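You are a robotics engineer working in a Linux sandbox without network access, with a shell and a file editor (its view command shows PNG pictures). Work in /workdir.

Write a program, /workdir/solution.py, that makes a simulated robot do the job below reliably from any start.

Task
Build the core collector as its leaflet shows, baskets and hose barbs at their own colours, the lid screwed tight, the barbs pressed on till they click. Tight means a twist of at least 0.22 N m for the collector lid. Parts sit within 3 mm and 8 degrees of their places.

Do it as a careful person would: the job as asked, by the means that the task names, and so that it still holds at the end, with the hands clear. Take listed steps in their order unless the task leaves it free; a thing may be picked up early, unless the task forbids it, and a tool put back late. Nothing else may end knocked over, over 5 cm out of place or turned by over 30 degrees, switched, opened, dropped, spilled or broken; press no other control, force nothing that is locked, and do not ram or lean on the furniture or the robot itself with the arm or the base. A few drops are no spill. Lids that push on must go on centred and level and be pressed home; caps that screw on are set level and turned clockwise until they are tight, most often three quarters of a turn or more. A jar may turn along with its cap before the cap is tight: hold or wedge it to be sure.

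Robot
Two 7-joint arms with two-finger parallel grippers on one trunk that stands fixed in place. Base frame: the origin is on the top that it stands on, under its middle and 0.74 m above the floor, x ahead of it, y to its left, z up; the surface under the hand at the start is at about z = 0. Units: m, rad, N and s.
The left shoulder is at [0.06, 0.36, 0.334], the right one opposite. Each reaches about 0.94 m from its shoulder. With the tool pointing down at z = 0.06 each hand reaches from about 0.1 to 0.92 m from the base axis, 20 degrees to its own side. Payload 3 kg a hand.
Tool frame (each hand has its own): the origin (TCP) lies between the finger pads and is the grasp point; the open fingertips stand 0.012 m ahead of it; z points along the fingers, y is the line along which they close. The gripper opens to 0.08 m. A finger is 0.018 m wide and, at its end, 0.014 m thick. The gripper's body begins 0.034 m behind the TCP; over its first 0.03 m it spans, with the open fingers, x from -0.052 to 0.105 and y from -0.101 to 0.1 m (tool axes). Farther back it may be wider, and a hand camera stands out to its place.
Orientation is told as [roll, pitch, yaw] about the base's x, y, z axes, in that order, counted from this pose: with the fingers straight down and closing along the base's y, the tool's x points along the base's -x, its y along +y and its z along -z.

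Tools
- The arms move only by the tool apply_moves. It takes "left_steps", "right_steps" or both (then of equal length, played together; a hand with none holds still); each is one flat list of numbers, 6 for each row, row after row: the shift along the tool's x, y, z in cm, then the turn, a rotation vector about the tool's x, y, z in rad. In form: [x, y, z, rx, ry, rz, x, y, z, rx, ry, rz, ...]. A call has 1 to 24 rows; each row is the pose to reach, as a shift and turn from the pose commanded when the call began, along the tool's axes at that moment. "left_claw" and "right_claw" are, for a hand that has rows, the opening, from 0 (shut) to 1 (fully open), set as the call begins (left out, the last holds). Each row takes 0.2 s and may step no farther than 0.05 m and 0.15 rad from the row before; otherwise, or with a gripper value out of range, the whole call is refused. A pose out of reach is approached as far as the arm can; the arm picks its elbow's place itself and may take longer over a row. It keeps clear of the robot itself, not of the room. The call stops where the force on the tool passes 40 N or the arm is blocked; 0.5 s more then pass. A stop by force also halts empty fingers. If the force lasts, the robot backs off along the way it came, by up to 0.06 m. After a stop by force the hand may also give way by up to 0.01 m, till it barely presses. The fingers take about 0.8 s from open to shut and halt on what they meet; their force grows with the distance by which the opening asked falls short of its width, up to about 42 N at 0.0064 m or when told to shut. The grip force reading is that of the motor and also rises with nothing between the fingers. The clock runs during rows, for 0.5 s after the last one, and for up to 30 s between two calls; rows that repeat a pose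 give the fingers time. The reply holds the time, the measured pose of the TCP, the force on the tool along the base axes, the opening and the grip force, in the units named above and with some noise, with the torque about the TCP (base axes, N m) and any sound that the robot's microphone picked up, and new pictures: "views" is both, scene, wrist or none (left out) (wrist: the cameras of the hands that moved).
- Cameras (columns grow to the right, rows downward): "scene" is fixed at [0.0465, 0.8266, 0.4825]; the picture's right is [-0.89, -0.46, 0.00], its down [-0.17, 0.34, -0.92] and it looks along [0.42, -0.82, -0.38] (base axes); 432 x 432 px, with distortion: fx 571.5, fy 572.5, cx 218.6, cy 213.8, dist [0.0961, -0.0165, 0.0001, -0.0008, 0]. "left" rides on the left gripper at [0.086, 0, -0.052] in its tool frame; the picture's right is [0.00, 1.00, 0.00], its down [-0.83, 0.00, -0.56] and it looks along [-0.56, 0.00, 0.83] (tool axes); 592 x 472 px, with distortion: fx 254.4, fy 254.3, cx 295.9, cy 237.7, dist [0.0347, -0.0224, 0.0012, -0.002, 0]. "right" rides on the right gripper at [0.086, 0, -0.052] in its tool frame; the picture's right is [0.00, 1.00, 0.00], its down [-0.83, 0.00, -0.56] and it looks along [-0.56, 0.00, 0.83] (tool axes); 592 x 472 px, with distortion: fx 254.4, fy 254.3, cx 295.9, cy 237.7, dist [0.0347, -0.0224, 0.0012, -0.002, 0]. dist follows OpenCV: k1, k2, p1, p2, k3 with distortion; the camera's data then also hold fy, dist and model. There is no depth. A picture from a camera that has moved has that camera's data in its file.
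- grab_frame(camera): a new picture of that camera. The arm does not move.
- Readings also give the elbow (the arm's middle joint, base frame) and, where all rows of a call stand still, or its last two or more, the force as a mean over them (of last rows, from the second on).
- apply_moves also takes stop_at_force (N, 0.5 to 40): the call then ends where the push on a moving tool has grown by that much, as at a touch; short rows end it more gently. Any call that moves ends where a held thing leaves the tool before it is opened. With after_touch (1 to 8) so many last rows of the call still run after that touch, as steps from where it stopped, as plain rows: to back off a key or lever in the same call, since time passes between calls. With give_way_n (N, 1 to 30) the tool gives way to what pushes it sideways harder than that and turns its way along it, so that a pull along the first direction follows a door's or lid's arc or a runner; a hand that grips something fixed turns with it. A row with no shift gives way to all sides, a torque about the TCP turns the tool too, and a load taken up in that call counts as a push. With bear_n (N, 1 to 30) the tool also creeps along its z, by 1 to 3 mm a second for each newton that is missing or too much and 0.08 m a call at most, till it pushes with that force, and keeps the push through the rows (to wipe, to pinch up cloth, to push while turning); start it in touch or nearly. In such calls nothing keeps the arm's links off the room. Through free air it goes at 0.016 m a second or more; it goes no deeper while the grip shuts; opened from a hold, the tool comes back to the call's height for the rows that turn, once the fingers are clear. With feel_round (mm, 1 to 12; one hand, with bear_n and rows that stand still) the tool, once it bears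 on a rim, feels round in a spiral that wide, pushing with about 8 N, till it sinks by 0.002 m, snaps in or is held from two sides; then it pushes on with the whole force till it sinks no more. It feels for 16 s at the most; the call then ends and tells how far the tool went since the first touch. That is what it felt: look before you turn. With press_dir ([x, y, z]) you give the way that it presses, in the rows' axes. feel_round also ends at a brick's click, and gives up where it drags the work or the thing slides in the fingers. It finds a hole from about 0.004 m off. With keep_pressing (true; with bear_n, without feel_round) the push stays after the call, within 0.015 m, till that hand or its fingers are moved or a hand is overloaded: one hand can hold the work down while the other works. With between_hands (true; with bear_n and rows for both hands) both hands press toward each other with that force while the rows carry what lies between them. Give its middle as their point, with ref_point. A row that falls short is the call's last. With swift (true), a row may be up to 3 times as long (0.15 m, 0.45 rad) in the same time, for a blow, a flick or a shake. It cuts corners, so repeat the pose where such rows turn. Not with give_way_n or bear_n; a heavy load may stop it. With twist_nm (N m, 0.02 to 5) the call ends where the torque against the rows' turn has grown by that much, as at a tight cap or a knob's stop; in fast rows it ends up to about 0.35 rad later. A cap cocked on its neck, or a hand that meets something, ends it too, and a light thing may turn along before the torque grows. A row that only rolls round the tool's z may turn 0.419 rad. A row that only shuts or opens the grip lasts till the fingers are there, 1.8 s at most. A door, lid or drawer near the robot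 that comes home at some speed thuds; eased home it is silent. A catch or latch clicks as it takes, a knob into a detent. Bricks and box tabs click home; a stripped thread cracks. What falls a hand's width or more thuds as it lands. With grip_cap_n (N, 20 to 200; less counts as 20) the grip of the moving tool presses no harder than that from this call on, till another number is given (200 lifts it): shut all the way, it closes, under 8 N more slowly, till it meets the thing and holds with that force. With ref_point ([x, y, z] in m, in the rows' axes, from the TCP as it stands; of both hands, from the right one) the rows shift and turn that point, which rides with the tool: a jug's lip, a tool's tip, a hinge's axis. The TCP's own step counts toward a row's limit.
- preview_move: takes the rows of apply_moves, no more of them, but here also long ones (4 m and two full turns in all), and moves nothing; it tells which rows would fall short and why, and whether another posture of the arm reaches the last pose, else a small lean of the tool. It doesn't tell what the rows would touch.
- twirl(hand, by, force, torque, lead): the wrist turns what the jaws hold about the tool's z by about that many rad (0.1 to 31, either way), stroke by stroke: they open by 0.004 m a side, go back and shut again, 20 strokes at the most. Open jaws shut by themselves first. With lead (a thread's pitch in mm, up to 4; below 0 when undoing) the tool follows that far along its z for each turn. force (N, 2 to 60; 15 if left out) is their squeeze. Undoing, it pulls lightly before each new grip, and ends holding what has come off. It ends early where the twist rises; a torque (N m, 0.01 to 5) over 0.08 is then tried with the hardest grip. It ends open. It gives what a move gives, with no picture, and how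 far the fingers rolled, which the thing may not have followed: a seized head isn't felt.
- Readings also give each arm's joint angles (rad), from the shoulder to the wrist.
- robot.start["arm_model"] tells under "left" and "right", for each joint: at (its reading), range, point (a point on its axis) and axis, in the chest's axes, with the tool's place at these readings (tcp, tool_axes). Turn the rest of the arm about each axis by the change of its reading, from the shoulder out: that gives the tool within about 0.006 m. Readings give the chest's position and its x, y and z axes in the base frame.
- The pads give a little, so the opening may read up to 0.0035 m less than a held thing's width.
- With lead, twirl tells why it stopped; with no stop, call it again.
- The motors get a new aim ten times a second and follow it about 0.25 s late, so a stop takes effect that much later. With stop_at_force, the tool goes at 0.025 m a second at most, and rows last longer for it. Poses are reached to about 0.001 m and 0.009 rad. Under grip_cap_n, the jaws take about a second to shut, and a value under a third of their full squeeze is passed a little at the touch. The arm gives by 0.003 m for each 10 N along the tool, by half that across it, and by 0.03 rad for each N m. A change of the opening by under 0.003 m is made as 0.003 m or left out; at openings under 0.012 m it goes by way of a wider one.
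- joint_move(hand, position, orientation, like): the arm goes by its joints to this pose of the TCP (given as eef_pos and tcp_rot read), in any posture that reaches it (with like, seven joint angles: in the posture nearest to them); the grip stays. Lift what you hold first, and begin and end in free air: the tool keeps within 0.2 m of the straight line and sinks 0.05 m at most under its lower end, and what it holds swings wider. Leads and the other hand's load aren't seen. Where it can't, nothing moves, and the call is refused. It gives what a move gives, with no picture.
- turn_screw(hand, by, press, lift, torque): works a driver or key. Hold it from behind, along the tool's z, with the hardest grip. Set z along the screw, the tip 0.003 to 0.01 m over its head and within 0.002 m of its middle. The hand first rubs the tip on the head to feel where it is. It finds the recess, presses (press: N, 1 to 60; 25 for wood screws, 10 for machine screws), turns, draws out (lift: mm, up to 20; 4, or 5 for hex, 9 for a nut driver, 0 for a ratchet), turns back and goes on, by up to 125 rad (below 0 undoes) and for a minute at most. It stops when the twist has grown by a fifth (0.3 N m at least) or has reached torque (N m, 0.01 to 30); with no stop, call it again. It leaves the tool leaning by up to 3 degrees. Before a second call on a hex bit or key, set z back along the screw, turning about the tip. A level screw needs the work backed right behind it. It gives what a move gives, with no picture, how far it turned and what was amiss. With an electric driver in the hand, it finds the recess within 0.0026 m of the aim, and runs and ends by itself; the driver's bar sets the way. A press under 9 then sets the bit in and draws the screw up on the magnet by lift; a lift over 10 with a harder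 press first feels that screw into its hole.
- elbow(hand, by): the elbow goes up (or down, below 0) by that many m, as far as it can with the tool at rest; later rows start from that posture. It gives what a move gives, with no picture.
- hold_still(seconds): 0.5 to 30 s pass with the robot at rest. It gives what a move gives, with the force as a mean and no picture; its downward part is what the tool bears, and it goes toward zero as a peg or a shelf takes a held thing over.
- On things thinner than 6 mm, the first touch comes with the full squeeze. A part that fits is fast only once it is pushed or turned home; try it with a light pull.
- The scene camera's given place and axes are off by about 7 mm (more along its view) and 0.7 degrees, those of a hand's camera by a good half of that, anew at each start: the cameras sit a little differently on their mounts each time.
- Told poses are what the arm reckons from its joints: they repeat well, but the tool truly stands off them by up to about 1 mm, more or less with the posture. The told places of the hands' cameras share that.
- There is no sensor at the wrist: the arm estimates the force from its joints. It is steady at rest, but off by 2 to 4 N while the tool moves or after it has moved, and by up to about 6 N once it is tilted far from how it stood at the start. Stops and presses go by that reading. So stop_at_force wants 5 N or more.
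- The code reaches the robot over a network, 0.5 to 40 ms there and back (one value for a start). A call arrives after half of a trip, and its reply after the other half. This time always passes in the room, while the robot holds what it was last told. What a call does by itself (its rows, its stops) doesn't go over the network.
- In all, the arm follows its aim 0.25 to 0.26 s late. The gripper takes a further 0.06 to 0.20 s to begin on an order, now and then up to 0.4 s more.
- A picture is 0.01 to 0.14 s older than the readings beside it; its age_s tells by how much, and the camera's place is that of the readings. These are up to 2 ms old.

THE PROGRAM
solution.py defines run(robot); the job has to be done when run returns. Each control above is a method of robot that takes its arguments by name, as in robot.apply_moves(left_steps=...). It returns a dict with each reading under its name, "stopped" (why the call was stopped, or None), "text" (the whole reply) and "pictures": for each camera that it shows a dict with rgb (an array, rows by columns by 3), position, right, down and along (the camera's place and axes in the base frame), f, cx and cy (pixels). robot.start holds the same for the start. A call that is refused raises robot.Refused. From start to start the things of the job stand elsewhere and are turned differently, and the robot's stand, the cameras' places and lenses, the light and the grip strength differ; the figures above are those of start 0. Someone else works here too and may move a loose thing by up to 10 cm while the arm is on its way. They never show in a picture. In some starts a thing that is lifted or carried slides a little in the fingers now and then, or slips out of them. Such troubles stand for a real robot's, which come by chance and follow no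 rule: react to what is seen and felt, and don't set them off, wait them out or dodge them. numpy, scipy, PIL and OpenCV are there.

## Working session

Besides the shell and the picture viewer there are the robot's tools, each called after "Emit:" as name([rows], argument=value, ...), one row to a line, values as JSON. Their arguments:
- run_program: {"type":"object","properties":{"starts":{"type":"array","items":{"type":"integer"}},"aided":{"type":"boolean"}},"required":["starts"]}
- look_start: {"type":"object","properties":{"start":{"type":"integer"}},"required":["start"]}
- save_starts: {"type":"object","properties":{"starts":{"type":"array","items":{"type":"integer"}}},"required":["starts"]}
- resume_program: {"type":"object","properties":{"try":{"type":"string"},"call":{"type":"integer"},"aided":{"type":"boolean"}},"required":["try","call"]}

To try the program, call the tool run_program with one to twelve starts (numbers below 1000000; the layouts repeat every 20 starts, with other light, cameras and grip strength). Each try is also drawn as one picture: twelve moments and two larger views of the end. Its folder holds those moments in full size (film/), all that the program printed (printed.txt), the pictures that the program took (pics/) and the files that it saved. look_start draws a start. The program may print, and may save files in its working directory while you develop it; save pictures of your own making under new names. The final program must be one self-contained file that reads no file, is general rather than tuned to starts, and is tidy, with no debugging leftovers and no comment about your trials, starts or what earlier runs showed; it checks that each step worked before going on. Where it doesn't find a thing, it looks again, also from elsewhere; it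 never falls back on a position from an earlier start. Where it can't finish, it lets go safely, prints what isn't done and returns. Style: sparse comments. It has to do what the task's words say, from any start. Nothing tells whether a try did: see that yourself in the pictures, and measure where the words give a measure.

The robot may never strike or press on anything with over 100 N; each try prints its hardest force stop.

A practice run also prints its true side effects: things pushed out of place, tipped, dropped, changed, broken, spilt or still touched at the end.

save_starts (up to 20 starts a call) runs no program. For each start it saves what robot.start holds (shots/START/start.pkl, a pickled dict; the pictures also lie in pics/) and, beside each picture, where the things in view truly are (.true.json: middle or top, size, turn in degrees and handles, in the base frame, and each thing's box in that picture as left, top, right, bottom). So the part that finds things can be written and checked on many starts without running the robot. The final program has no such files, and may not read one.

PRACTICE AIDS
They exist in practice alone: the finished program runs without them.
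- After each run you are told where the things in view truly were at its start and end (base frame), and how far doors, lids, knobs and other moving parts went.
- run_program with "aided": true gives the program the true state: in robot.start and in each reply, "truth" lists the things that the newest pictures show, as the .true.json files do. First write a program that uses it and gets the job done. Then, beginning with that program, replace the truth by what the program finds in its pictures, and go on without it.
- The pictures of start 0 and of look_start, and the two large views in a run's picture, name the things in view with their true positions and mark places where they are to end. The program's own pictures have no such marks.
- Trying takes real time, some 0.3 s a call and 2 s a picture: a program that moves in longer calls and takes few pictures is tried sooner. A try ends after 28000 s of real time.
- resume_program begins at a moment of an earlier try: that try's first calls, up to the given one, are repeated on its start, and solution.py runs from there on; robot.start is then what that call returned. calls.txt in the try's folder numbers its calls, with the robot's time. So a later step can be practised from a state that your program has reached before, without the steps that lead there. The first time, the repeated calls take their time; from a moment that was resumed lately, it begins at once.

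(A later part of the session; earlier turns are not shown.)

```bash
cd /workdir/dev && ls && wc -l s*.py && cat mk.sh && cat s1.py
```

```text
ba.py
bak
base0.py
c1.py
cal0.npy
cal_003_start0_right.npy
cal_004_start1_left.npy
cal_004_start1_right.npy
cal_004_start6_left.npy
cal_004_start6_right.npy
cupfit.npy
cupm.py
d1.py
d2.py
devtop.py
e1.py
e10.py
e11.py
e12.py
e2.py
e3.py
e4.py
e5.py
e6.py
e7.py
e8.py
e9.py
ed.py
harness.py
kin.py
lay.py
lay2.py
lg.py
m1.py
m2.py
m3.py
m4.py
m5.py
mk.sh
motion.py
rep.sh
s1.py
s2.py
s3.py
s4.py
s5.py
seg.py
sh.py
t1.py
t10.py
t11.py
t12.py
t2.py
t3.py
t4.py
t5.py
t6.py
t7.py
t8.py
t9.py
tl.py
vw.py
  217 s1.py
  199 s2.py
  292 s3.py
  294 s4.py
  405 s5.py
   15 seg.py
    7 sh.py
 1429 total
#!/bin/bash
# mk.sh [dev|peek|final] [extra file]
cd /workdir/dev
if [ "$1" = final ]; then cat s1.py s2.py s3.py s4.py s5.py | python3 -c "
import sys
print(''.join(l for l in sys.stdin if not l.rstrip().endswith('#dev')),end='')" > ../solution.py
else cat s1.py s2.py s3.py s4.py s5.py devtop.py $2 harness.py > ../solution.py
[ "$1" = peek ] && sed -i 's/^PEEK=False/PEEK=True/' ../solution.py
fi
python3 -m py_compile ../solution.py && wc -l ../solution.py
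"""Builds the core collector: sieve, carousel, six baskets, seal ring, lid and two hose barbs."""
import contextlib
import copy
import functools
import itertools
import math
from collections import namedtuple

import cv2
import numpy as np
from scipy.ndimage import map_coordinates
from scipy.spatial.transform import Rotation

UP = np.array([0.0, 0.0, 1.0])
LEVEL = np.eye(3)
DOWNWARD = np.diag([-1.0, 1.0, -1.0])
CAMERA_AT = np.array([0.086, 0.0, -0.052])
CAMERA_AXES = np.array([[0.0, -0.8269, -0.5624], [1.0, 0.0, 0.0], [0.0, -0.5624, 0.8269]])
HAND_ENDS = np.array([[0.0, 0.1, -0.06], [0.0, -0.1, -0.06], [0.107, 0.0, -0.05]])
FINGERTIP = 0.012
BOARD_TOP = 0.008
RACK_TOP = 0.017
BOARD_SIZE = np.array([0.34, 0.58])
BOARD_RGB = np.array([88.0, 100.0, 103.0])

# Middle hue, half width (degrees) and least saturation.
HUES = {"red": (0, 16, 0.35), "orange": (25, 10, 0.42), "yellow": (49, 12, 0.40),
        "green": (141, 24, 0.33), "blue": (218, 14, 0.40), "purple": (262, 24, 0.23)}
# Carousel holes in the leaflet's order, in degrees from the flat of its hub.
HOLES = {"yellow": 30, "orange": -30, "red": -90, "purple": -150, "blue": 150, "green": 90}
HOLE_CIRCLE = 0.036
PORTS = {"green": 0.046, "blue": -0.046}
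STEPS = ["sieve", "carousel"] + [f"{c} basket" for c in HOLES] + ["ring", "lid"] + [f"{c} barb" for c in PORTS]
SEARCH_ORDER = ["carousel", "sieve", "lid", "ring"] + [name for name in STEPS if " " in name]
DECKS = ("cup", "sieve", "carousel", "lid")
KEYED = ("carousel", "lid")
FOUND = 0.5
BLEED = 0.4  # pixels by which a colour may seem to spread past its edge
WIDE_REACH = (14, 9, 6, 4, 2, 2)

# Heights of a part's foot where it is home and where it first meets the collector; how far over its foot it is
# gripped; its width in the grip; the openings to take it and to let it go.
Kind = namedtuple("Kind", "seat entry hold width take release")
KINDS = {"sieve": Kind(0.020, 0.068, 0.0195, 0.0215, (0.040,), 0.032),
         "carousel": Kind(0.042, 0.068, 0.0205, 0.0215, (0.040,), 0.032),
         "basket": Kind(0.024, 0.047, 0.0450, 0.0165, (0.030, 0.023), 0.0215),
         "ring": Kind(0.038, 0.054, 0.0160, 0.0044, (0.020,), 0.012),
         "lid": Kind(0.051, 0.054, 0.0505, 0.0318, (0.048,), 0.044),
         "barb": Kind(0.082, 0.092, 0.0170, 0.0165, (0.030, 0.023), 0.026)}
PITCHES = {kind: (0.0,) if kind == "lid" else (0.0, -0.17, 0.17, -0.34, 0.34, -0.45, 0.55) for kind in KINDS}
STEEP = math.radians(52)
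LID_TURN = math.radians(546)
LID_TIGHT = 0.046
LID_LEAD = (KINDS["lid"].seat - LID_TIGHT) / LID_TURN
FACET = math.tau / 8
KNOB_SPAN = 0.0325


class Trouble(Exception):
    """A step went wrong in a way that a fresh look may put right."""


def turn(v):
    return cv2.Rodrigues(np.asarray(v, float))[0]


def turn_of(R):
    return Rotation.from_matrix(R).as_rotvec()


def spin(angle):
    return turn([0.0, 0.0, angle])


def unit(v):
    v = np.asarray(v, float)
    return v / np.maximum(np.linalg.norm(v, axis=-1, keepdims=True), 1e-12)


def wrap(angle):
    return (angle + math.pi) % math.tau - math.pi


def heading(angle):
    return np.stack([np.cos(angle), np.sin(angle), np.zeros_like(angle, float)], -1)


def at_height(p, z):
    return np.array([p[0], p[1], z])


def apart(a, b):
    return math.hypot(a[0] - b[0], a[1] - b[1])


def angles(count):
    return np.arange(count) * math.tau / count


def tool_axes(yaw, pitch=0.0):
    """Fingers down at pitch 0; a positive pitch lifts the camera."""
    return spin(yaw) @ turn([0.0, pitch, 0.0]) @ DOWNWARD


def lying(yaw, tilt=math.pi / 2):
    return spin(yaw) @ turn([0.0, tilt, 0.0])


def righted(R):
    """The upright pose nearest to R."""
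    axis = np.cross(R[:, 2], UP)
    return turn(unit(axis) * math.atan2(np.linalg.norm(axis), R[2, 2])) @ R


# A tube along the part's z. Its edges to look for: "side" outline, "top" outer circle, "bore" inner circle.
Tube = namedtuple("Tube", "radius foot top bore at colour edges", defaults=(0.0, (0.0, 0.0), "grey", ()))


def hole_at(colour):
    return HOLE_CIRCLE * heading(math.radians(HOLES[colour]))


def shape_of(kind, colour):
    if kind == "cup":
        return [Tube(0.068, 0.0, 0.010), Tube(0.066, 0.0256, 0.0296, 0.054, colour="white", edges=("side",)),
                Tube(0.058, 0.010, 0.0456, 0.054, edges=("side", "bore")), Tube(0.005, 0.010, 0.060)]
    if kind == "socket":
        return [Tube(0.012, BOARD_TOP, RACK_TOP)]
    if kind == "sieve":
        return [Tube(0.0523, 0.002, 0.0035, edges=("side",)), Tube(0.011, 0.0, 0.0215, 0.0064, edges=("bore",))]
    if kind == "carousel":
        return [Tube(0.0525, 0.0, 0.0045), Tube(0.011, 0.0045, 0.023)] + [
            Tube(0.0134, 0.0045, 0.0048, 0.0097, hole_at(c)[:2], c, ("side",)) for c in HOLES]
    if kind == "basket":
        return [Tube(0.0084, 0.001, 0.0455, colour=colour, edges=("side",))]
    if kind == "ring":
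        return [Tube(0.0654, 0.0005, 0.008, 0.0589, colour="red", edges=("side", "hollow"))]
    if kind == "lid":
        return ([Tube(0.0645, 0.0, 0.0346, colour="clear"), Tube(0.0165, 0.0346, 0.0535, colour="white", edges=("side",))]
                + [Tube(0.0113, 0.0346, 0.035, 0.0, (0.0, y), c, ("side",)) for c, y in PORTS.items()]
                + [Tube(0.004, 0.035, 0.046, 0.0, (0.0, y)) for y in PORTS.values()])
    return [Tube(radius, foot, top, colour=colour, edges=("side",))
            for radius, foot, top in ((0.0086, 0.0005, 0.017), (0.0044, 0.017, 0.0293), (0.0034, 0.0293, 0.033))]


class Body:
    """A rigid thing made of parallel tubes; p is the middle of its foot, R its axes."""

    def __init__(self, name, p=(0.0, 0.0, 0.0), R=LEVEL):
        self.name = name
        self.colour, self.kind = name.split()[0], name.split()[-1]
        self.p, self.R = np.array(p, float), np.array(R, float)
        self.tubes = shape_of(self.kind, self.colour)
        self.height = max(t.top for t in self.tubes)
        self.radius = self.tubes[0].radius
        self.wide = self.radius > 0.03

    def at(self, p, R=None):
        other = copy.copy(self)
        other.p, other.R = np.array(p, float), self.R if R is None else R
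        return other

    def world(self, points):
        return self.p + np.asarray(points) @ self.R.T

    def local(self, points):
        return (points - self.p) @ self.R

    @property
    def middle(self):
        return self.p + self.R[:, 2] * self.height / 2

    @property
    def tilt(self):
        return math.acos(np.clip(self.R[2, 2], -1, 1))

    @property
    def fallen(self):
        return self.tilt > 0.8

    @property
    def pointing(self):
        return math.atan2(self.R[1, 2], self.R[0, 2])

    def distance(self, points):
        q, nearest = self.local(points), np.inf
        for t in self.tubes:
            rho = np.hypot(q[..., 0] - t.at[0], q[..., 1] - t.at[1])
            across = np.maximum(rho - t.radius, t.bore - rho) if t.bore else rho - t.radius
            along = np.maximum(t.foot - q[..., 2], q[..., 2] - t.top)
            gap = np.hypot(np.maximum(across, 0), np.maximum(along, 0)) + np.minimum(np.maximum(across, along), 0)
            nearest = np.minimum(nearest, gap)
        return nearest

    def crossing(self, tube, eye, points, grow):
        """Where the rays from eye first meet the tube, as a share of the way to each point."""
        o = self.local(eye) - [tube.at[0], tube.at[1], 0.0]
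        d = (points - eye) @ self.R + 1e-12
        a, b = d[:, 0] ** 2 + d[:, 1] ** 2, d[:, :2] @ o[:2]

        def chord(radius):
            square = b * b - a * (o[0] ** 2 + o[1] ** 2 - radius ** 2)
            half = np.sqrt(np.maximum(square, 0))
            return (-b - half) / a, (-b + half) / a

        ends = (np.array([[tube.foot - grow], [tube.top + grow]]) - o[2]) / d[:, 2]
        enter, leave = chord(tube.radius + grow)
        enter, leave = np.maximum(enter, ends.min(0)), np.minimum(leave, ends.max(0))
        if tube.bore:
            begin, end = chord(tube.bore - grow)
            enter = np.where((begin < enter) & (enter < end), end, enter)
        return np.where((enter < leave) & (enter > 0), enter, np.inf)

    def skin(self):
        rings = [np.r_[t.at, z] + t.radius * heading(angles(8 + int(t.radius / 0.003)))
                 for t in self.tubes for z in np.linspace(t.foot, t.top, 2 + int((t.top - t.foot) / 0.015))]
        return np.vstack(rings)
```

```bash
cd /workdir/dev && cat s2.py
```

```text
def circle(tube, radius, z, count=48):
    return np.r_[tube.at, z] + radius * heading(angles(count))


def finger_boxes(width):
    """Corners of the pads and of the slanting parts behind them, in the tool frame."""
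    sections = ((0.012, 0.0, 0.014), (-0.010, 0.0, 0.015)), ((-0.008, 0.004, 0.016), (-0.045, 0.019, 0.036))
    return [np.array([[x, side * (width / 2 + y), z] for z, *span in box for y in span for x in (-0.0095, 0.0095)])
            for box in sections for side in (-1, 1)]


class View:
    """A picture of a hand's camera, placed by the tool's pose and the calibrated mount."""

    def __init__(self, picture, tool_p, tool_R, width, mount, gain, carried=None):
        self.rgb = cv2.GaussianBlur(picture["rgb"].astype(np.float32), (0, 0), 0.6)
        self.focal = np.array([picture["f"], picture.get("fy", picture["f"])])
        self.centre = np.array([picture["cx"], picture["cy"]])
        self.dist = np.array(picture.get("dist", np.zeros(5)), float)
        self.tool_p, self.tool_R, self.carried = tool_p, tool_R, carried
        self.seat(mount)
        self.balance(gain)
        self.open = np.ones(self.rgb.shape[:2], np.uint8)
        for box in finger_boxes(width):
            cv2.fillConvexPoly(self.open, cv2.convexHull(self.project(tool_p + box @ tool_R.T).astype(np.int32)), 0)
        self.open[int(self.project(tool_p + tool_R @ [0.025, 0.0, -0.030])[1]):] = 0
        self.open = cv2.erode(self.open, np.ones((7, 7)), borderValue=0)

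    def seat(self, mount):
        self.mount, self.maps = mount, {}
        self.p = self.tool_p + self.tool_R @ (CAMERA_AT + mount[:3])
        self.R = self.tool_R @ CAMERA_AXES @ turn(mount[3:])

    def balance(self, gain):
        self.gain, self.layers = np.float32(gain), {}
        self.hue, self.saturation, self.value = cv2.split(cv2.cvtColor(self.rgb * self.gain, cv2.COLOR_RGB2HSV))

    def project(self, points):
        q = (points - self.p) @ self.R
        x, y = np.moveaxis(q[..., :2] / np.maximum(q[..., 2:], 1e-3), -1, 0)
        r2 = np.minimum(x * x + y * y, 2.6)
        k1, k2, p1, p2, k3 = self.dist
        g = 1 + r2 * (k1 + r2 * (k2 + r2 * k3))
        x0, y0 = np.clip(x, -2, 2), np.clip(y, -2, 2)
        bent = [x * g + 2 * p1 * x0 * y0 + p2 * (r2 + 2 * x0 * x0), y * g + p1 * (r2 + 2 * y0 * y0) + 2 * p2 * x0 * y0]
        return np.stack(bent, -1) * self.focal + self.centre

    def rays(self, pixels):
        flat = cv2.undistortPoints(((np.asarray(pixels, float) - self.centre) / self.focal).reshape(-1, 1, 2),
                                   np.eye(3), self.dist).reshape(-1, 2)
        return unit(np.c_[flat, np.ones(len(flat))] @ self.R.T)

    def on_plane(self, pixels, z):
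        rays = self.rays(pixels)
        return self.p + rays * ((z - self.p[2]) / np.minimum(rays[:, 2:], -1e-3))

    def sample(self, image, pixels, order=1):
        return map_coordinates(image, [pixels[..., 1], pixels[..., 0]], order=order, output=np.float32)

    def shows(self, points):
        return self.sample(self.open, self.project(points), 0) > 0

    def strength(self, colour):
        if colour not in HUES:
            return self.value * (1 - self.saturation) if colour == "white" else self.value
        if colour not in self.layers:
            middle, half, _ = HUES[colour]
            window = np.clip((half - abs((self.hue - middle + 180) % 360 - 180)) / 6 + 0.5, 0, 1)
            self.layers[colour] = window * self.saturation * self.value
        return self.layers[colour]

    def mask(self, colour):
        return (self.strength(colour) > np.maximum(HUES[colour][2] * self.value, 12)) & (self.open > 0)


def pierced(view, sieve):
    """Whether a close view shows the sieve's dark holes all over its face."""
    face = sieve.world(np.vstack([circle(sieve.tubes[0], radius, 0.0035, 96) for radius in (0.020, 0.026, 0.032)]))
    dots = cv2.morphologyEx(view.value, cv2.MORPH_BLACKHAT, np.ones((9, 9))) / np.maximum(view.value, 1)
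    return np.mean(view.sample(dots, view.project(face)) > 0.1) > 0.12


def outline(view, body, tube, edge):
    """Points along one edge of a tube (body frame), with their outward normals in the picture."""
    radius = tube.bore if edge in ("bore", "hollow") else tube.radius
    points = circle(tube, radius, tube.top)
    if edge == "side":
        points = np.vstack([points, circle(tube, radius, tube.foot)])
    elif edge == "hollow":
        far = (points - body.local(view.p))[:, :2] * (points - points.mean(0))[:, :2]
        points[far.sum(1) > 0, 2] = tube.foot
    q = (body.world(points) - view.p) @ view.R
    if q[:, 2].min() < 0.015:
        return np.zeros((0, 3)), np.zeros((0, 2))
    if edge == "side":
        points = points[cv2.convexHull(np.float32(q[:, :2] / q[:, 2:]), returnPoints=False)[:, 0]]
    points = np.vstack([points, points[:1]])
    pixels = view.project(body.world(points))
    way = np.r_[0, np.cumsum(np.linalg.norm(np.diff(pixels, axis=0), axis=1))]
    stations = np.linspace(0, way[-1], int(np.clip(way[-1] / 2.5, 16, 160)), endpoint=False)
    points = np.stack([np.interp(stations, way, points[:, i]) for i in range(3)], 1)
    pixels = view.project(body.world(points))
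    tangents = unit(np.roll(pixels, -1, 0) - np.roll(pixels, 1, 0))
    normals = np.c_[tangents[:, 1], -tangents[:, 0]]
    outward = np.sign(np.sum(normals * (pixels - pixels.mean(0))))
    return points, normals * (outward if edge in ("side", "top") else -outward)


def in_sight(view, body, tube, edge, points, others):
    """Which edge points lie in the picture, unhidden and not against more of the same colour."""
    spots = body.world(points)
    seen = view.shows(spots)
    short = 1 - 0.003 / np.linalg.norm(spots - view.p, axis=1)
    for t in body.tubes:
        if t is tube and edge == "bore":
            continue
        if t is not tube and t.colour != "clear":
            alike = edge == "side" and (t.colour == tube.colour or body.kind == "cup") and bool(t.edges)
            seen &= body.crossing(t, view.p, spots, 0.0003) >= (np.inf if alike else short)
    for other in [*others, view.carried]:
        for t in other.tubes if other and other.name != body.name else ():
            if t.colour != "clear":
                alike = t.colour == tube.colour and t.colour in HUES
                seen &= other.crossing(t, view.p, spots, 0.001) >= (np.inf if alike else short)
    return seen


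Match = namedtuple("Match", "view points pixels normals found count")


def match_edges(view, body, others, reach):
    """Looks across each expected edge for the strongest step of the right colour."""
    matches = []
    offsets = np.arange(-reach - 1, reach + 1.01, 0.5)
    for tube in body.tubes:
        for edge in tube.edges:
            points, normals = outline(view, body, tube, edge)
            count = len(points)
            seen = in_sight(view, body, tube, edge, points, others)
            points, normals = points[seen], normals[seen]
            pixels = view.project(body.world(points))
            profile = view.sample(view.strength(tube.colour), pixels[:, None] + offsets[:, None] * normals[:, None])
            drop = profile[:, :-2] - profile[:, 2:]
            if tube.colour == "grey":
                drop = abs(drop)
            inner = drop[:, 1:-1]
            peaks = np.where((inner >= drop[:, :-2]) & (inner >= drop[:, 2:]), inner, 0)
            k = np.argmax(peaks * np.exp(-0.5 * (offsets[2:-2] / reach) ** 2), 1)
            before, best, after = (drop[np.arange(len(k)), k + i] for i in range(3))
            shift = offsets[k + 2] + np.clip(0.25 * (before - after) / np.minimum(before - 2 * best + after, -1e-6), -0.5, 0.5)
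            found = peaks[np.arange(len(k)), k] > (4.0 if tube.colour in HUES else 3.0)
            matches.append(Match(view, points, pixels + shift[:, None] * normals, normals, found, count))
    return matches


Fit = namedtuple("Fit", "body support seen")


def fit(body, views, spread, others=(), axes=LEVEL, pivot=None, reaches=(8, 5, 3, 2, 2), mount_spread=(0,) * 6):
    """Lays the body's edges on those in the views.

    spread is how far it may be off, as three shifts along and three turns about axes.
    Gives the body as fitted, the share of its visible edge that was met, and the share that is visible.
    """
    sigma = np.r_[spread, mount_spread, BLEED]
    free = np.flatnonzero(sigma)
    pivot = body.middle if pivot is None else pivot
    mount = views[0].mount

    def posed(x):
        change = np.zeros(13)
        change[free] = x * sigma[free]
        for view in views if any(mount_spread) else ():
            view.seat(mount + change[6:12])
        rotation = turn(axes @ change[3:6])
        return body.at(pivot + axes @ change[:3] + rotation @ (body.p - pivot), rotation @ body.R)

    def misses(x):
        trial = posed(x)
        gaps = [np.sum((m.view.project(trial.world(m.points)) - m.pixels) * m.normals, 1) for m in matches]
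        return np.concatenate(gaps) + BLEED * x[-1]

    x = np.zeros(len(free))
    for reach in reaches:
        trial = posed(x)
        matches = [m for view in views for m in match_edges(view, trial, others, reach)]
        found = np.concatenate([m.found for m in matches])
        if found.sum() < 8:
            return Fit(body, 0.0, len(found) / max(1, sum(m.count for m in matches)))
        worth = min(1.0, 30 * len(views) / found.sum()) / 0.35 ** 2
        slope = (np.stack([misses(x + 1e-3 * e) for e in np.eye(len(x))], 1) - misses(x)[:, None]) / 1e-3
        for scale in (reach / 2, reach / 3, reach / 4, reach / 5):
            miss = misses(x)
            weight = worth * found / (1 + (miss / scale) ** 2) * min(1.0, (0.7 / scale) ** 2)
            x = x - np.linalg.solve((slope.T * weight) @ slope + np.eye(len(x)), (slope.T * weight) @ miss + x)
    support = np.mean(found & (abs(misses(x)) < 1.0))
    return Fit(posed(x), support, len(found) / sum(m.count for m in matches))
```

```bash
cd /workdir/dev && cat s3.py
```

```text
CELL = 0.002
GRID = np.stack(np.meshgrid(np.arange(0.03, 0.65, CELL), np.arange(-0.62, 0.62, CELL), [0.0], indexing="ij"), -1)[:, :, 0]


def from_above(view, image, z):
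    """The image laid out on the grid at height z, and where the camera sees it."""
    if z not in view.maps:
        view.maps[z] = view.project(GRID + z * UP).astype(np.float32)
    return cv2.remap(image, view.maps[z], None, cv2.INTER_LINEAR), cv2.remap(view.open, view.maps[z], None, cv2.INTER_NEAREST) > 0


def peaks(heat, count, spacing):
    heat = heat.copy()
    for _ in range(count):
        cell = np.unravel_index(np.argmax(heat), heat.shape)
        yield cell
        cv2.circle(heat, (int(cell[1]), int(cell[0])), round(spacing / CELL), -1.0, -1)


def white_balance(view):
    """Gains that bring the board, which fills the middle of the work place, to its own colour."""
    colours, seen = from_above(view, view.rgb, BOARD_TOP)
    middle = (abs(GRID[..., 0] - 0.33) < 0.12) & (abs(GRID[..., 1]) < 0.18)
    return BOARD_RGB / np.median(colours[seen & middle], 0)


class Ground:
    """The board, the low rack on it, and the room to leave for the leaflet and the bins behind it."""

    def __init__(self, views, bodies):
        dark, narrow = np.zeros((2, *GRID.shape[:2]), np.uint8)
        for view in views:
            colours, seen = from_above(view, view.rgb * view.gain, BOARD_TOP)
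            ratio = np.log(np.maximum(colours, 1) / BOARD_RGB)
            dark |= seen & (abs(ratio.mean(-1)) < 0.35) & (np.ptp(ratio, axis=-1) < 0.2)
            white, seen = from_above(view, view.strength("white"), RACK_TOP)
            narrow |= seen & (white > 125) & (cv2.morphologyEx(white, cv2.MORPH_TOPHAT, np.ones((23, 23))) > 35)
        share = cv2.blur(np.float32(dark), tuple(np.int32(BOARD_SIZE[::-1] / CELL).tolist()), borderType=cv2.BORDER_CONSTANT)
        self.middle = GRID[next(peaks(share, 1, 0))]
        narrow &= self.inside(GRID) > 0.02
        for body in bodies:
            if body.wide:
                narrow &= np.linalg.norm((GRID - body.p)[..., :2], axis=-1) > body.radius + 0.012
        narrow = cv2.morphologyEx(narrow, cv2.MORPH_CLOSE, np.ones((13, 13)))
        narrow = cv2.morphologyEx(narrow, cv2.MORPH_OPEN, np.ones((8, 8)))
        self.to_rack = CELL * np.minimum(cv2.distanceTransform(1 - narrow, cv2.DIST_L2, 5), 1000)

    def inside(self, points):
        return np.min(BOARD_SIZE / 2 - abs(points - self.middle)[..., :2], -1)

    def height(self, points):
        return np.where(self.inside(points) > 0, BOARD_TOP, 0.0)

    def behind(self, points):
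        x, y, z = np.moveaxis(points - self.middle, -1, 0)
        x, y = x - BOARD_SIZE[0] / 2, abs(y)
        leaflet = np.maximum((0.008 - x) * math.cos(0.52) + z * math.sin(0.52), y - 0.22)
        bins = np.maximum.reduce([-0.02 - x, 0.32 - y, z - 0.06])
        return np.minimum(leaflet, bins)

    def distance(self, points):
        cells = (points[..., :2] - GRID[0, 0, :2]) / CELL
        rack = map_coordinates(self.to_rack, np.moveaxis(cells, -1, 0), order=1, mode="nearest")
        return np.minimum(np.hypot(rack, np.maximum(points[..., 2] - RACK_TOP, 0)), self.behind(points))


def circle_votes(view, tube, edge, z):
    """How well each cell would do as the middle of this edge, from 0 to 1."""
    layer, seen = from_above(view, view.strength(tube.colour), z)
    layer = cv2.GaussianBlur(layer, (0, 0), 0.8)
    slope = cv2.Sobel(layer, -1, 0, 1, scale=-1 / 8) + 1j * cv2.Sobel(layer, -1, 1, 0, scale=-1 / 8)
    slope = seen * slope / np.hypot(abs(slope), 4.0)
    radius = (tube.bore if edge != "side" else tube.radius) / CELL
    steps = np.arange(-int(radius) - 3, int(radius) + 4)
    spokes = steps[:, None] + 1j * steps
    weight = np.exp(-0.5 * (abs(spokes) - radius) ** 2)
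    spokes = spokes / np.maximum(abs(spokes), 1) * (1 if edge == "side" else -1)
    if tube.colour == "grey":
        slope, spokes = slope ** 2, spokes ** 2
    stamp = spokes * weight / weight.sum()
    return sum(cv2.filter2D(np.float32(part(slope)), -1, np.float32(part(stamp))) for part in (np.real, np.imag))


def round_guesses(body, view, floor):
    """Likely level poses of a wide part, from the circles on it."""
    votes = [(t, circle_votes(view, t, edge, round(floor + t.top, 3))) for t in body.tubes for edge in t.edges]
    yaws = angles(36) if body.kind in ("carousel", "lid") else [0.0]
    heat = np.array([sum(np.roll(v, np.int32(np.round(-spin(yaw)[:2, :2] @ t.at / CELL)), (0, 1)) for t, v in votes)
                     for yaw in yaws])
    return [body.at(at_height(GRID[cell], floor), spin(yaws[np.argmax(heat[:, cell[0], cell[1]])]))
            for cell in peaks(heat.max(0), 3, 0.03)]


def cover(view, body, mask):
    """The share of the body's outline that the mask fills, less the share of a band round it."""
    hulls = [view.project(body.world(np.vstack([circle(t, t.radius, z, 12) for z in (t.foot, t.top)]))) for t in body.tubes]
    band = max(2, round(0.004 * view.focal[0] / np.linalg.norm(body.middle - view.p)))
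    low = np.maximum(np.vstack(hulls).min(0).astype(int) - band, 0)
    high = np.maximum(np.vstack(hulls).max(0).astype(int) + band + 2, 0)
    window = np.s_[low[1]:high[1], low[0]:high[0]]
    drawn = np.zeros_like(view.open[window])
    if drawn.size == 0:
        return 0.0
    for hull in hulls:
        cv2.fillConvexPoly(drawn, cv2.convexHull(np.int32((hull - low) * 16)), 1, shift=4)
    around = cv2.dilate(drawn, np.ones((2 * band + 1,) * 2)) > drawn
    return mask[window][drawn > 0].sum() / max(drawn.sum(), 1) - mask[window][around].sum() / max(around.sum(), 1)


def slim_guesses(body, view, floors, allowed):
    """Likely standing or lying poses of a basket or a barb, from the patches of its colour."""
    mask = view.mask(body.colour)
    count, labels, stats, centres = cv2.connectedComponentsWithStats(np.uint8(mask))
    guesses = []
    for patch in range(1, count):
        distance = np.linalg.norm(view.on_plane(centres[patch], 0.02)[0] - view.p)
        area = stats[patch, cv2.CC_STAT_AREA] * (distance / view.focal[0]) ** 2
        if not 0.8e-4 < area < 40e-4:
            continue
        spots = [centres[patch]]
        if area > 2.2 * body.radius * body.height:
            pixels = np.argwhere(labels == patch)[:, ::-1]
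            spread, ways = np.linalg.eigh(np.cov(pixels.T))
            spots += [centres[patch] + k * ways[:, 1] * math.sqrt(spread[1]) for k in (-1, 1)]
        along = body.height * (0.5 if body.kind == "basket" else 0.4)
        for floor, R in itertools.product(floors, [LEVEL] + [lying(a) for a in angles(16)]):
            for p in view.on_plane(spots, floor + (along if R is LEVEL else body.radius)):
                guess = body.at(p - along * R[:, 2], R)
                if allowed(guess, floor):
                    guesses.append((cover(view, guess, mask), patch, guess))
    guesses.sort(key=lambda g: -g[0])
    kinds = {}
    for score, patch, guess in guesses:
        if score > 0.25:
            kinds.setdefault((patch, guess.R is LEVEL), []).append(guess)
    return [guess for alike in list(kinds.values())[:5] for guess in alike[:2]]


class World:
    """Where the parts are, and which of them are built in."""

    def __init__(self):
        self.bodies, self.built, self.ground = {}, ["cup"], None

    def __getitem__(self, name):
        if name not in self.bodies:
            raise Trouble(f"the {name} is not to be seen")
        return self.bodies[name]

    def others(self, name):
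        return [body for body in self.bodies.values() if body.name != name]

    def seat(self, name):
        part = Body(name)
        p = self["cup"].p
        if part.kind == "basket":
            p = self["carousel"].world(hole_at(part.colour))
        elif part.kind == "barb":
            p = self["lid"].world([0.0, PORTS[part.colour], 0.035])
        return part.at(at_height(p, KINDS[part.kind].seat))

    def deck(self):
        """Height of the topmost plate of the collector."""
        return max(self[name].p[2] + self[name].tubes[0].top for name in self.built if name in DECKS)

    def holes(self):
        built = "carousel" in self.built
        return [at_height(self["carousel"].world(hole_at(c)), KINDS["basket"].seat) for c in HOLES if built]

    def in_hole(self, body):
        return body.kind == "basket" and not body.fallen and any(apart(p, body.middle) < 0.005 for p in self.holes())

    def floor(self, body):
        if self.in_hole(body):
            return KINDS["basket"].seat
        if not body.wide and apart(body.middle, self["cup"].p) < 0.056:
            return self.deck()
        return float(self.ground.height(body.middle))

    def at_rest(self, body):
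        """The nearest pose in which the part would lie still."""
        floor = self.floor(body)
        if body.fallen:
            R = lying(body.pointing)
            return body.at(at_height(body.middle, floor + body.radius) - R[:, 2] * body.height / 2, R)
        off = -self.ground.inside(body.p)
        if body.wide and 0 < off < body.radius:
            slope = BOARD_TOP / (body.radius + off)
            beyond = (abs(body.p - self.ground.middle)[:2] - BOARD_SIZE / 2 >= off - 1e-9) * np.sign(body.p - self.ground.middle)[:2]
            return body.at(at_height(body.p, slope * body.radius), turn(slope * np.cross(UP, [*beyond, 0.0])) @ righted(body.R))
        return body.at(at_height(body.middle, floor), righted(body.R))

    def slide(self, body, views, slack, sink=0.0, lean=0.0, reaches=WIDE_REACH):
        yaw = 0.25 if body.fallen else 0.12 if body.kind in KEYED else 0.0
        hiding = self.others(body.name)
        if body.kind == "basket" and not body.fallen and self.ground.distance(body.p[None])[0] < 0.008:
            hiding.append(Body("socket", at_height(body.p, 0.0)))
        found = fit(body, views, (slack, slack, sink, lean, lean, yaw), hiding, reaches=reaches)
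        body = found.body
        return found._replace(body=body.at(body.p, lying(body.pointing, body.tilt))) if body.fallen else found

    def refit(self, body, views, slack=0.005):
        """Fits a loose part as resting flat, unless the views show that it leans or lies on something."""
        free = self.slide(body, views, slack, 0.003, 0.08 if body.wide else 0.15)
        flat = max((self.slide(self.at_rest(b), views, slack) for b in (body, free.body)), key=lambda f: f.support)
        if self.in_hole(body):
            return self.slide(flat.body.at(flat.body.p, body.R), views, 0.0015, 0.0005, 0.1)
        raised = abs(free.body.middle[2] - flat.body.middle[2]) > (0.003 if body.wide else 0.005)
        leaning = abs(free.body.tilt - flat.body.tilt) > (0.04 if body.wide else 0.2)
        return free if (raised or leaning) and free.support > flat.support + 0.1 else flat

    def clashes(self, body):
        if body.wide:
            core, gap = body.world(body.skin()), -0.005
        else:
            core, gap = body.world(np.outer([0.25, 0.5, 0.75], UP) * body.height), 0.002
        return any(other.distance(core).min() < gap for other in self.others(body.name)
                   if not (other.name == "carousel" and self.in_hole(body)))

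    def plausible(self, body, floor):
        return (abs(floor - self.floor(body)) < 0.001 and self.ground.inside(body.middle) > -0.2
                and self.ground.behind(body.middle) > 0 and not self.clashes(body))

    def score(self, found, views):
        body = found.body
        score = found.support * min(1.0, found.seen * len(views) / 0.3)
        if not (body.wide or self.in_hole(body)):
            score = (score + max(cover(view, body, view.mask(body.colour)) for view in views)) / 2
        elif body.kind == "sieve":
            face = body.world(np.vstack([circle(body.tubes[0], radius, 0.003) for radius in (0.02, 0.035)]))
            score *= max(np.median(view.sample(view.strength("white"), view.project(face))) for view in views) > 85
        return score

    def note_best(self, fits, views):
        score, body = max(((self.score(f, views), f.body) for f in fits if not self.clashes(f.body)),
                          key=lambda s: s[0], default=(0.0, None))
        if body: note("best", body, round(score, 2))  #dev
        if score > FOUND:
            self.bodies[body.name] = body
        return score > FOUND

    def confirm(self, body, views):
        return self.note_best([self.refit(body, views)], views)

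    def search(self, name, views, hints=()):
        """Looks for a loose part all over the views."""
        part = Body(name)
        hints = [*hints, *(part.at(p) for p in self.holes() if part.kind == "basket")]
        fits = [self.refit(hint, views, 0.008) for hint in hints]
        for view in views:
            if part.wide:
                fits += [self.refit(guess, views) for guess in round_guesses(part, view, BOARD_TOP)]
            else:
                floors = 0.0, BOARD_TOP, self.deck()
                fits += [self.slide(guess, views, 0.005) for guess in slim_guesses(part, view, floors, self.plausible)]
        return self.note_best(fits, views)

    def follow(self, name, views):
        """Refits a part of the collector, wherever that stands now, and shifts the rest with it."""
        old = self.bodies.setdefault(name, Body(name, BOARD_TOP * UP))
        found = self.slide(old, views, 0.003)
        if self.score(found, views) < FOUND:
            fits = [self.slide(guess, views, 0.005) for view in views for guess in round_guesses(old, view, old.p[2])]
            found = max(fits, key=lambda f: self.score(f, views))
        note("follow", found.body, round(found.support, 2), round(found.seen, 2))  #dev
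        if self.score(found, views) < FOUND:
            return False
        self.bodies.update({n: self[n].at(self[n].p + found.body.p - old.p) for n in self.built})
        self.bodies[name] = found.body
        return True

    def sits(self, name, views):
        """Whether close views show the part in its place; None where they show too little of it."""
        seat = self.seat(name)
        seat = seat.at(at_height(seat.p, LID_TIGHT if name == "lid" else seat.p[2]), righted(self[name].R))
        if seat.kind == "sieve":
            self.bodies[name] = seat
            return all(pierced(view, seat) for view in views)
        turns = [seat.R] + [round_guesses(seat, view, seat.p[2])[0].R for view in views if seat.kind in KEYED]
        sink = 0.0005 if seat.kind == "basket" else 0.002
        found = max((self.slide(seat.at(seat.p, R), views, 0.002, sink, 0.1, (9, 6, 4, 3, 2, 2)) for R in turns),
                    key=lambda f: f.support)
        off = found.body.middle - seat.middle
        note("sits", found.body, off * 1e3, round(found.support, 2), round(found.seen, 2))  #dev
        if found.seen < 0.2:
            return None
        good = bool(found.support > FOUND and np.linalg.norm(off) < 0.0028 and found.body.tilt < (0.05 if seat.wide else 0.1))
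        if found.support > FOUND:
            self.bodies[name] = seat.at(seat.p, righted(found.body.R)) if good and seat.wide else found.body
        return good
```

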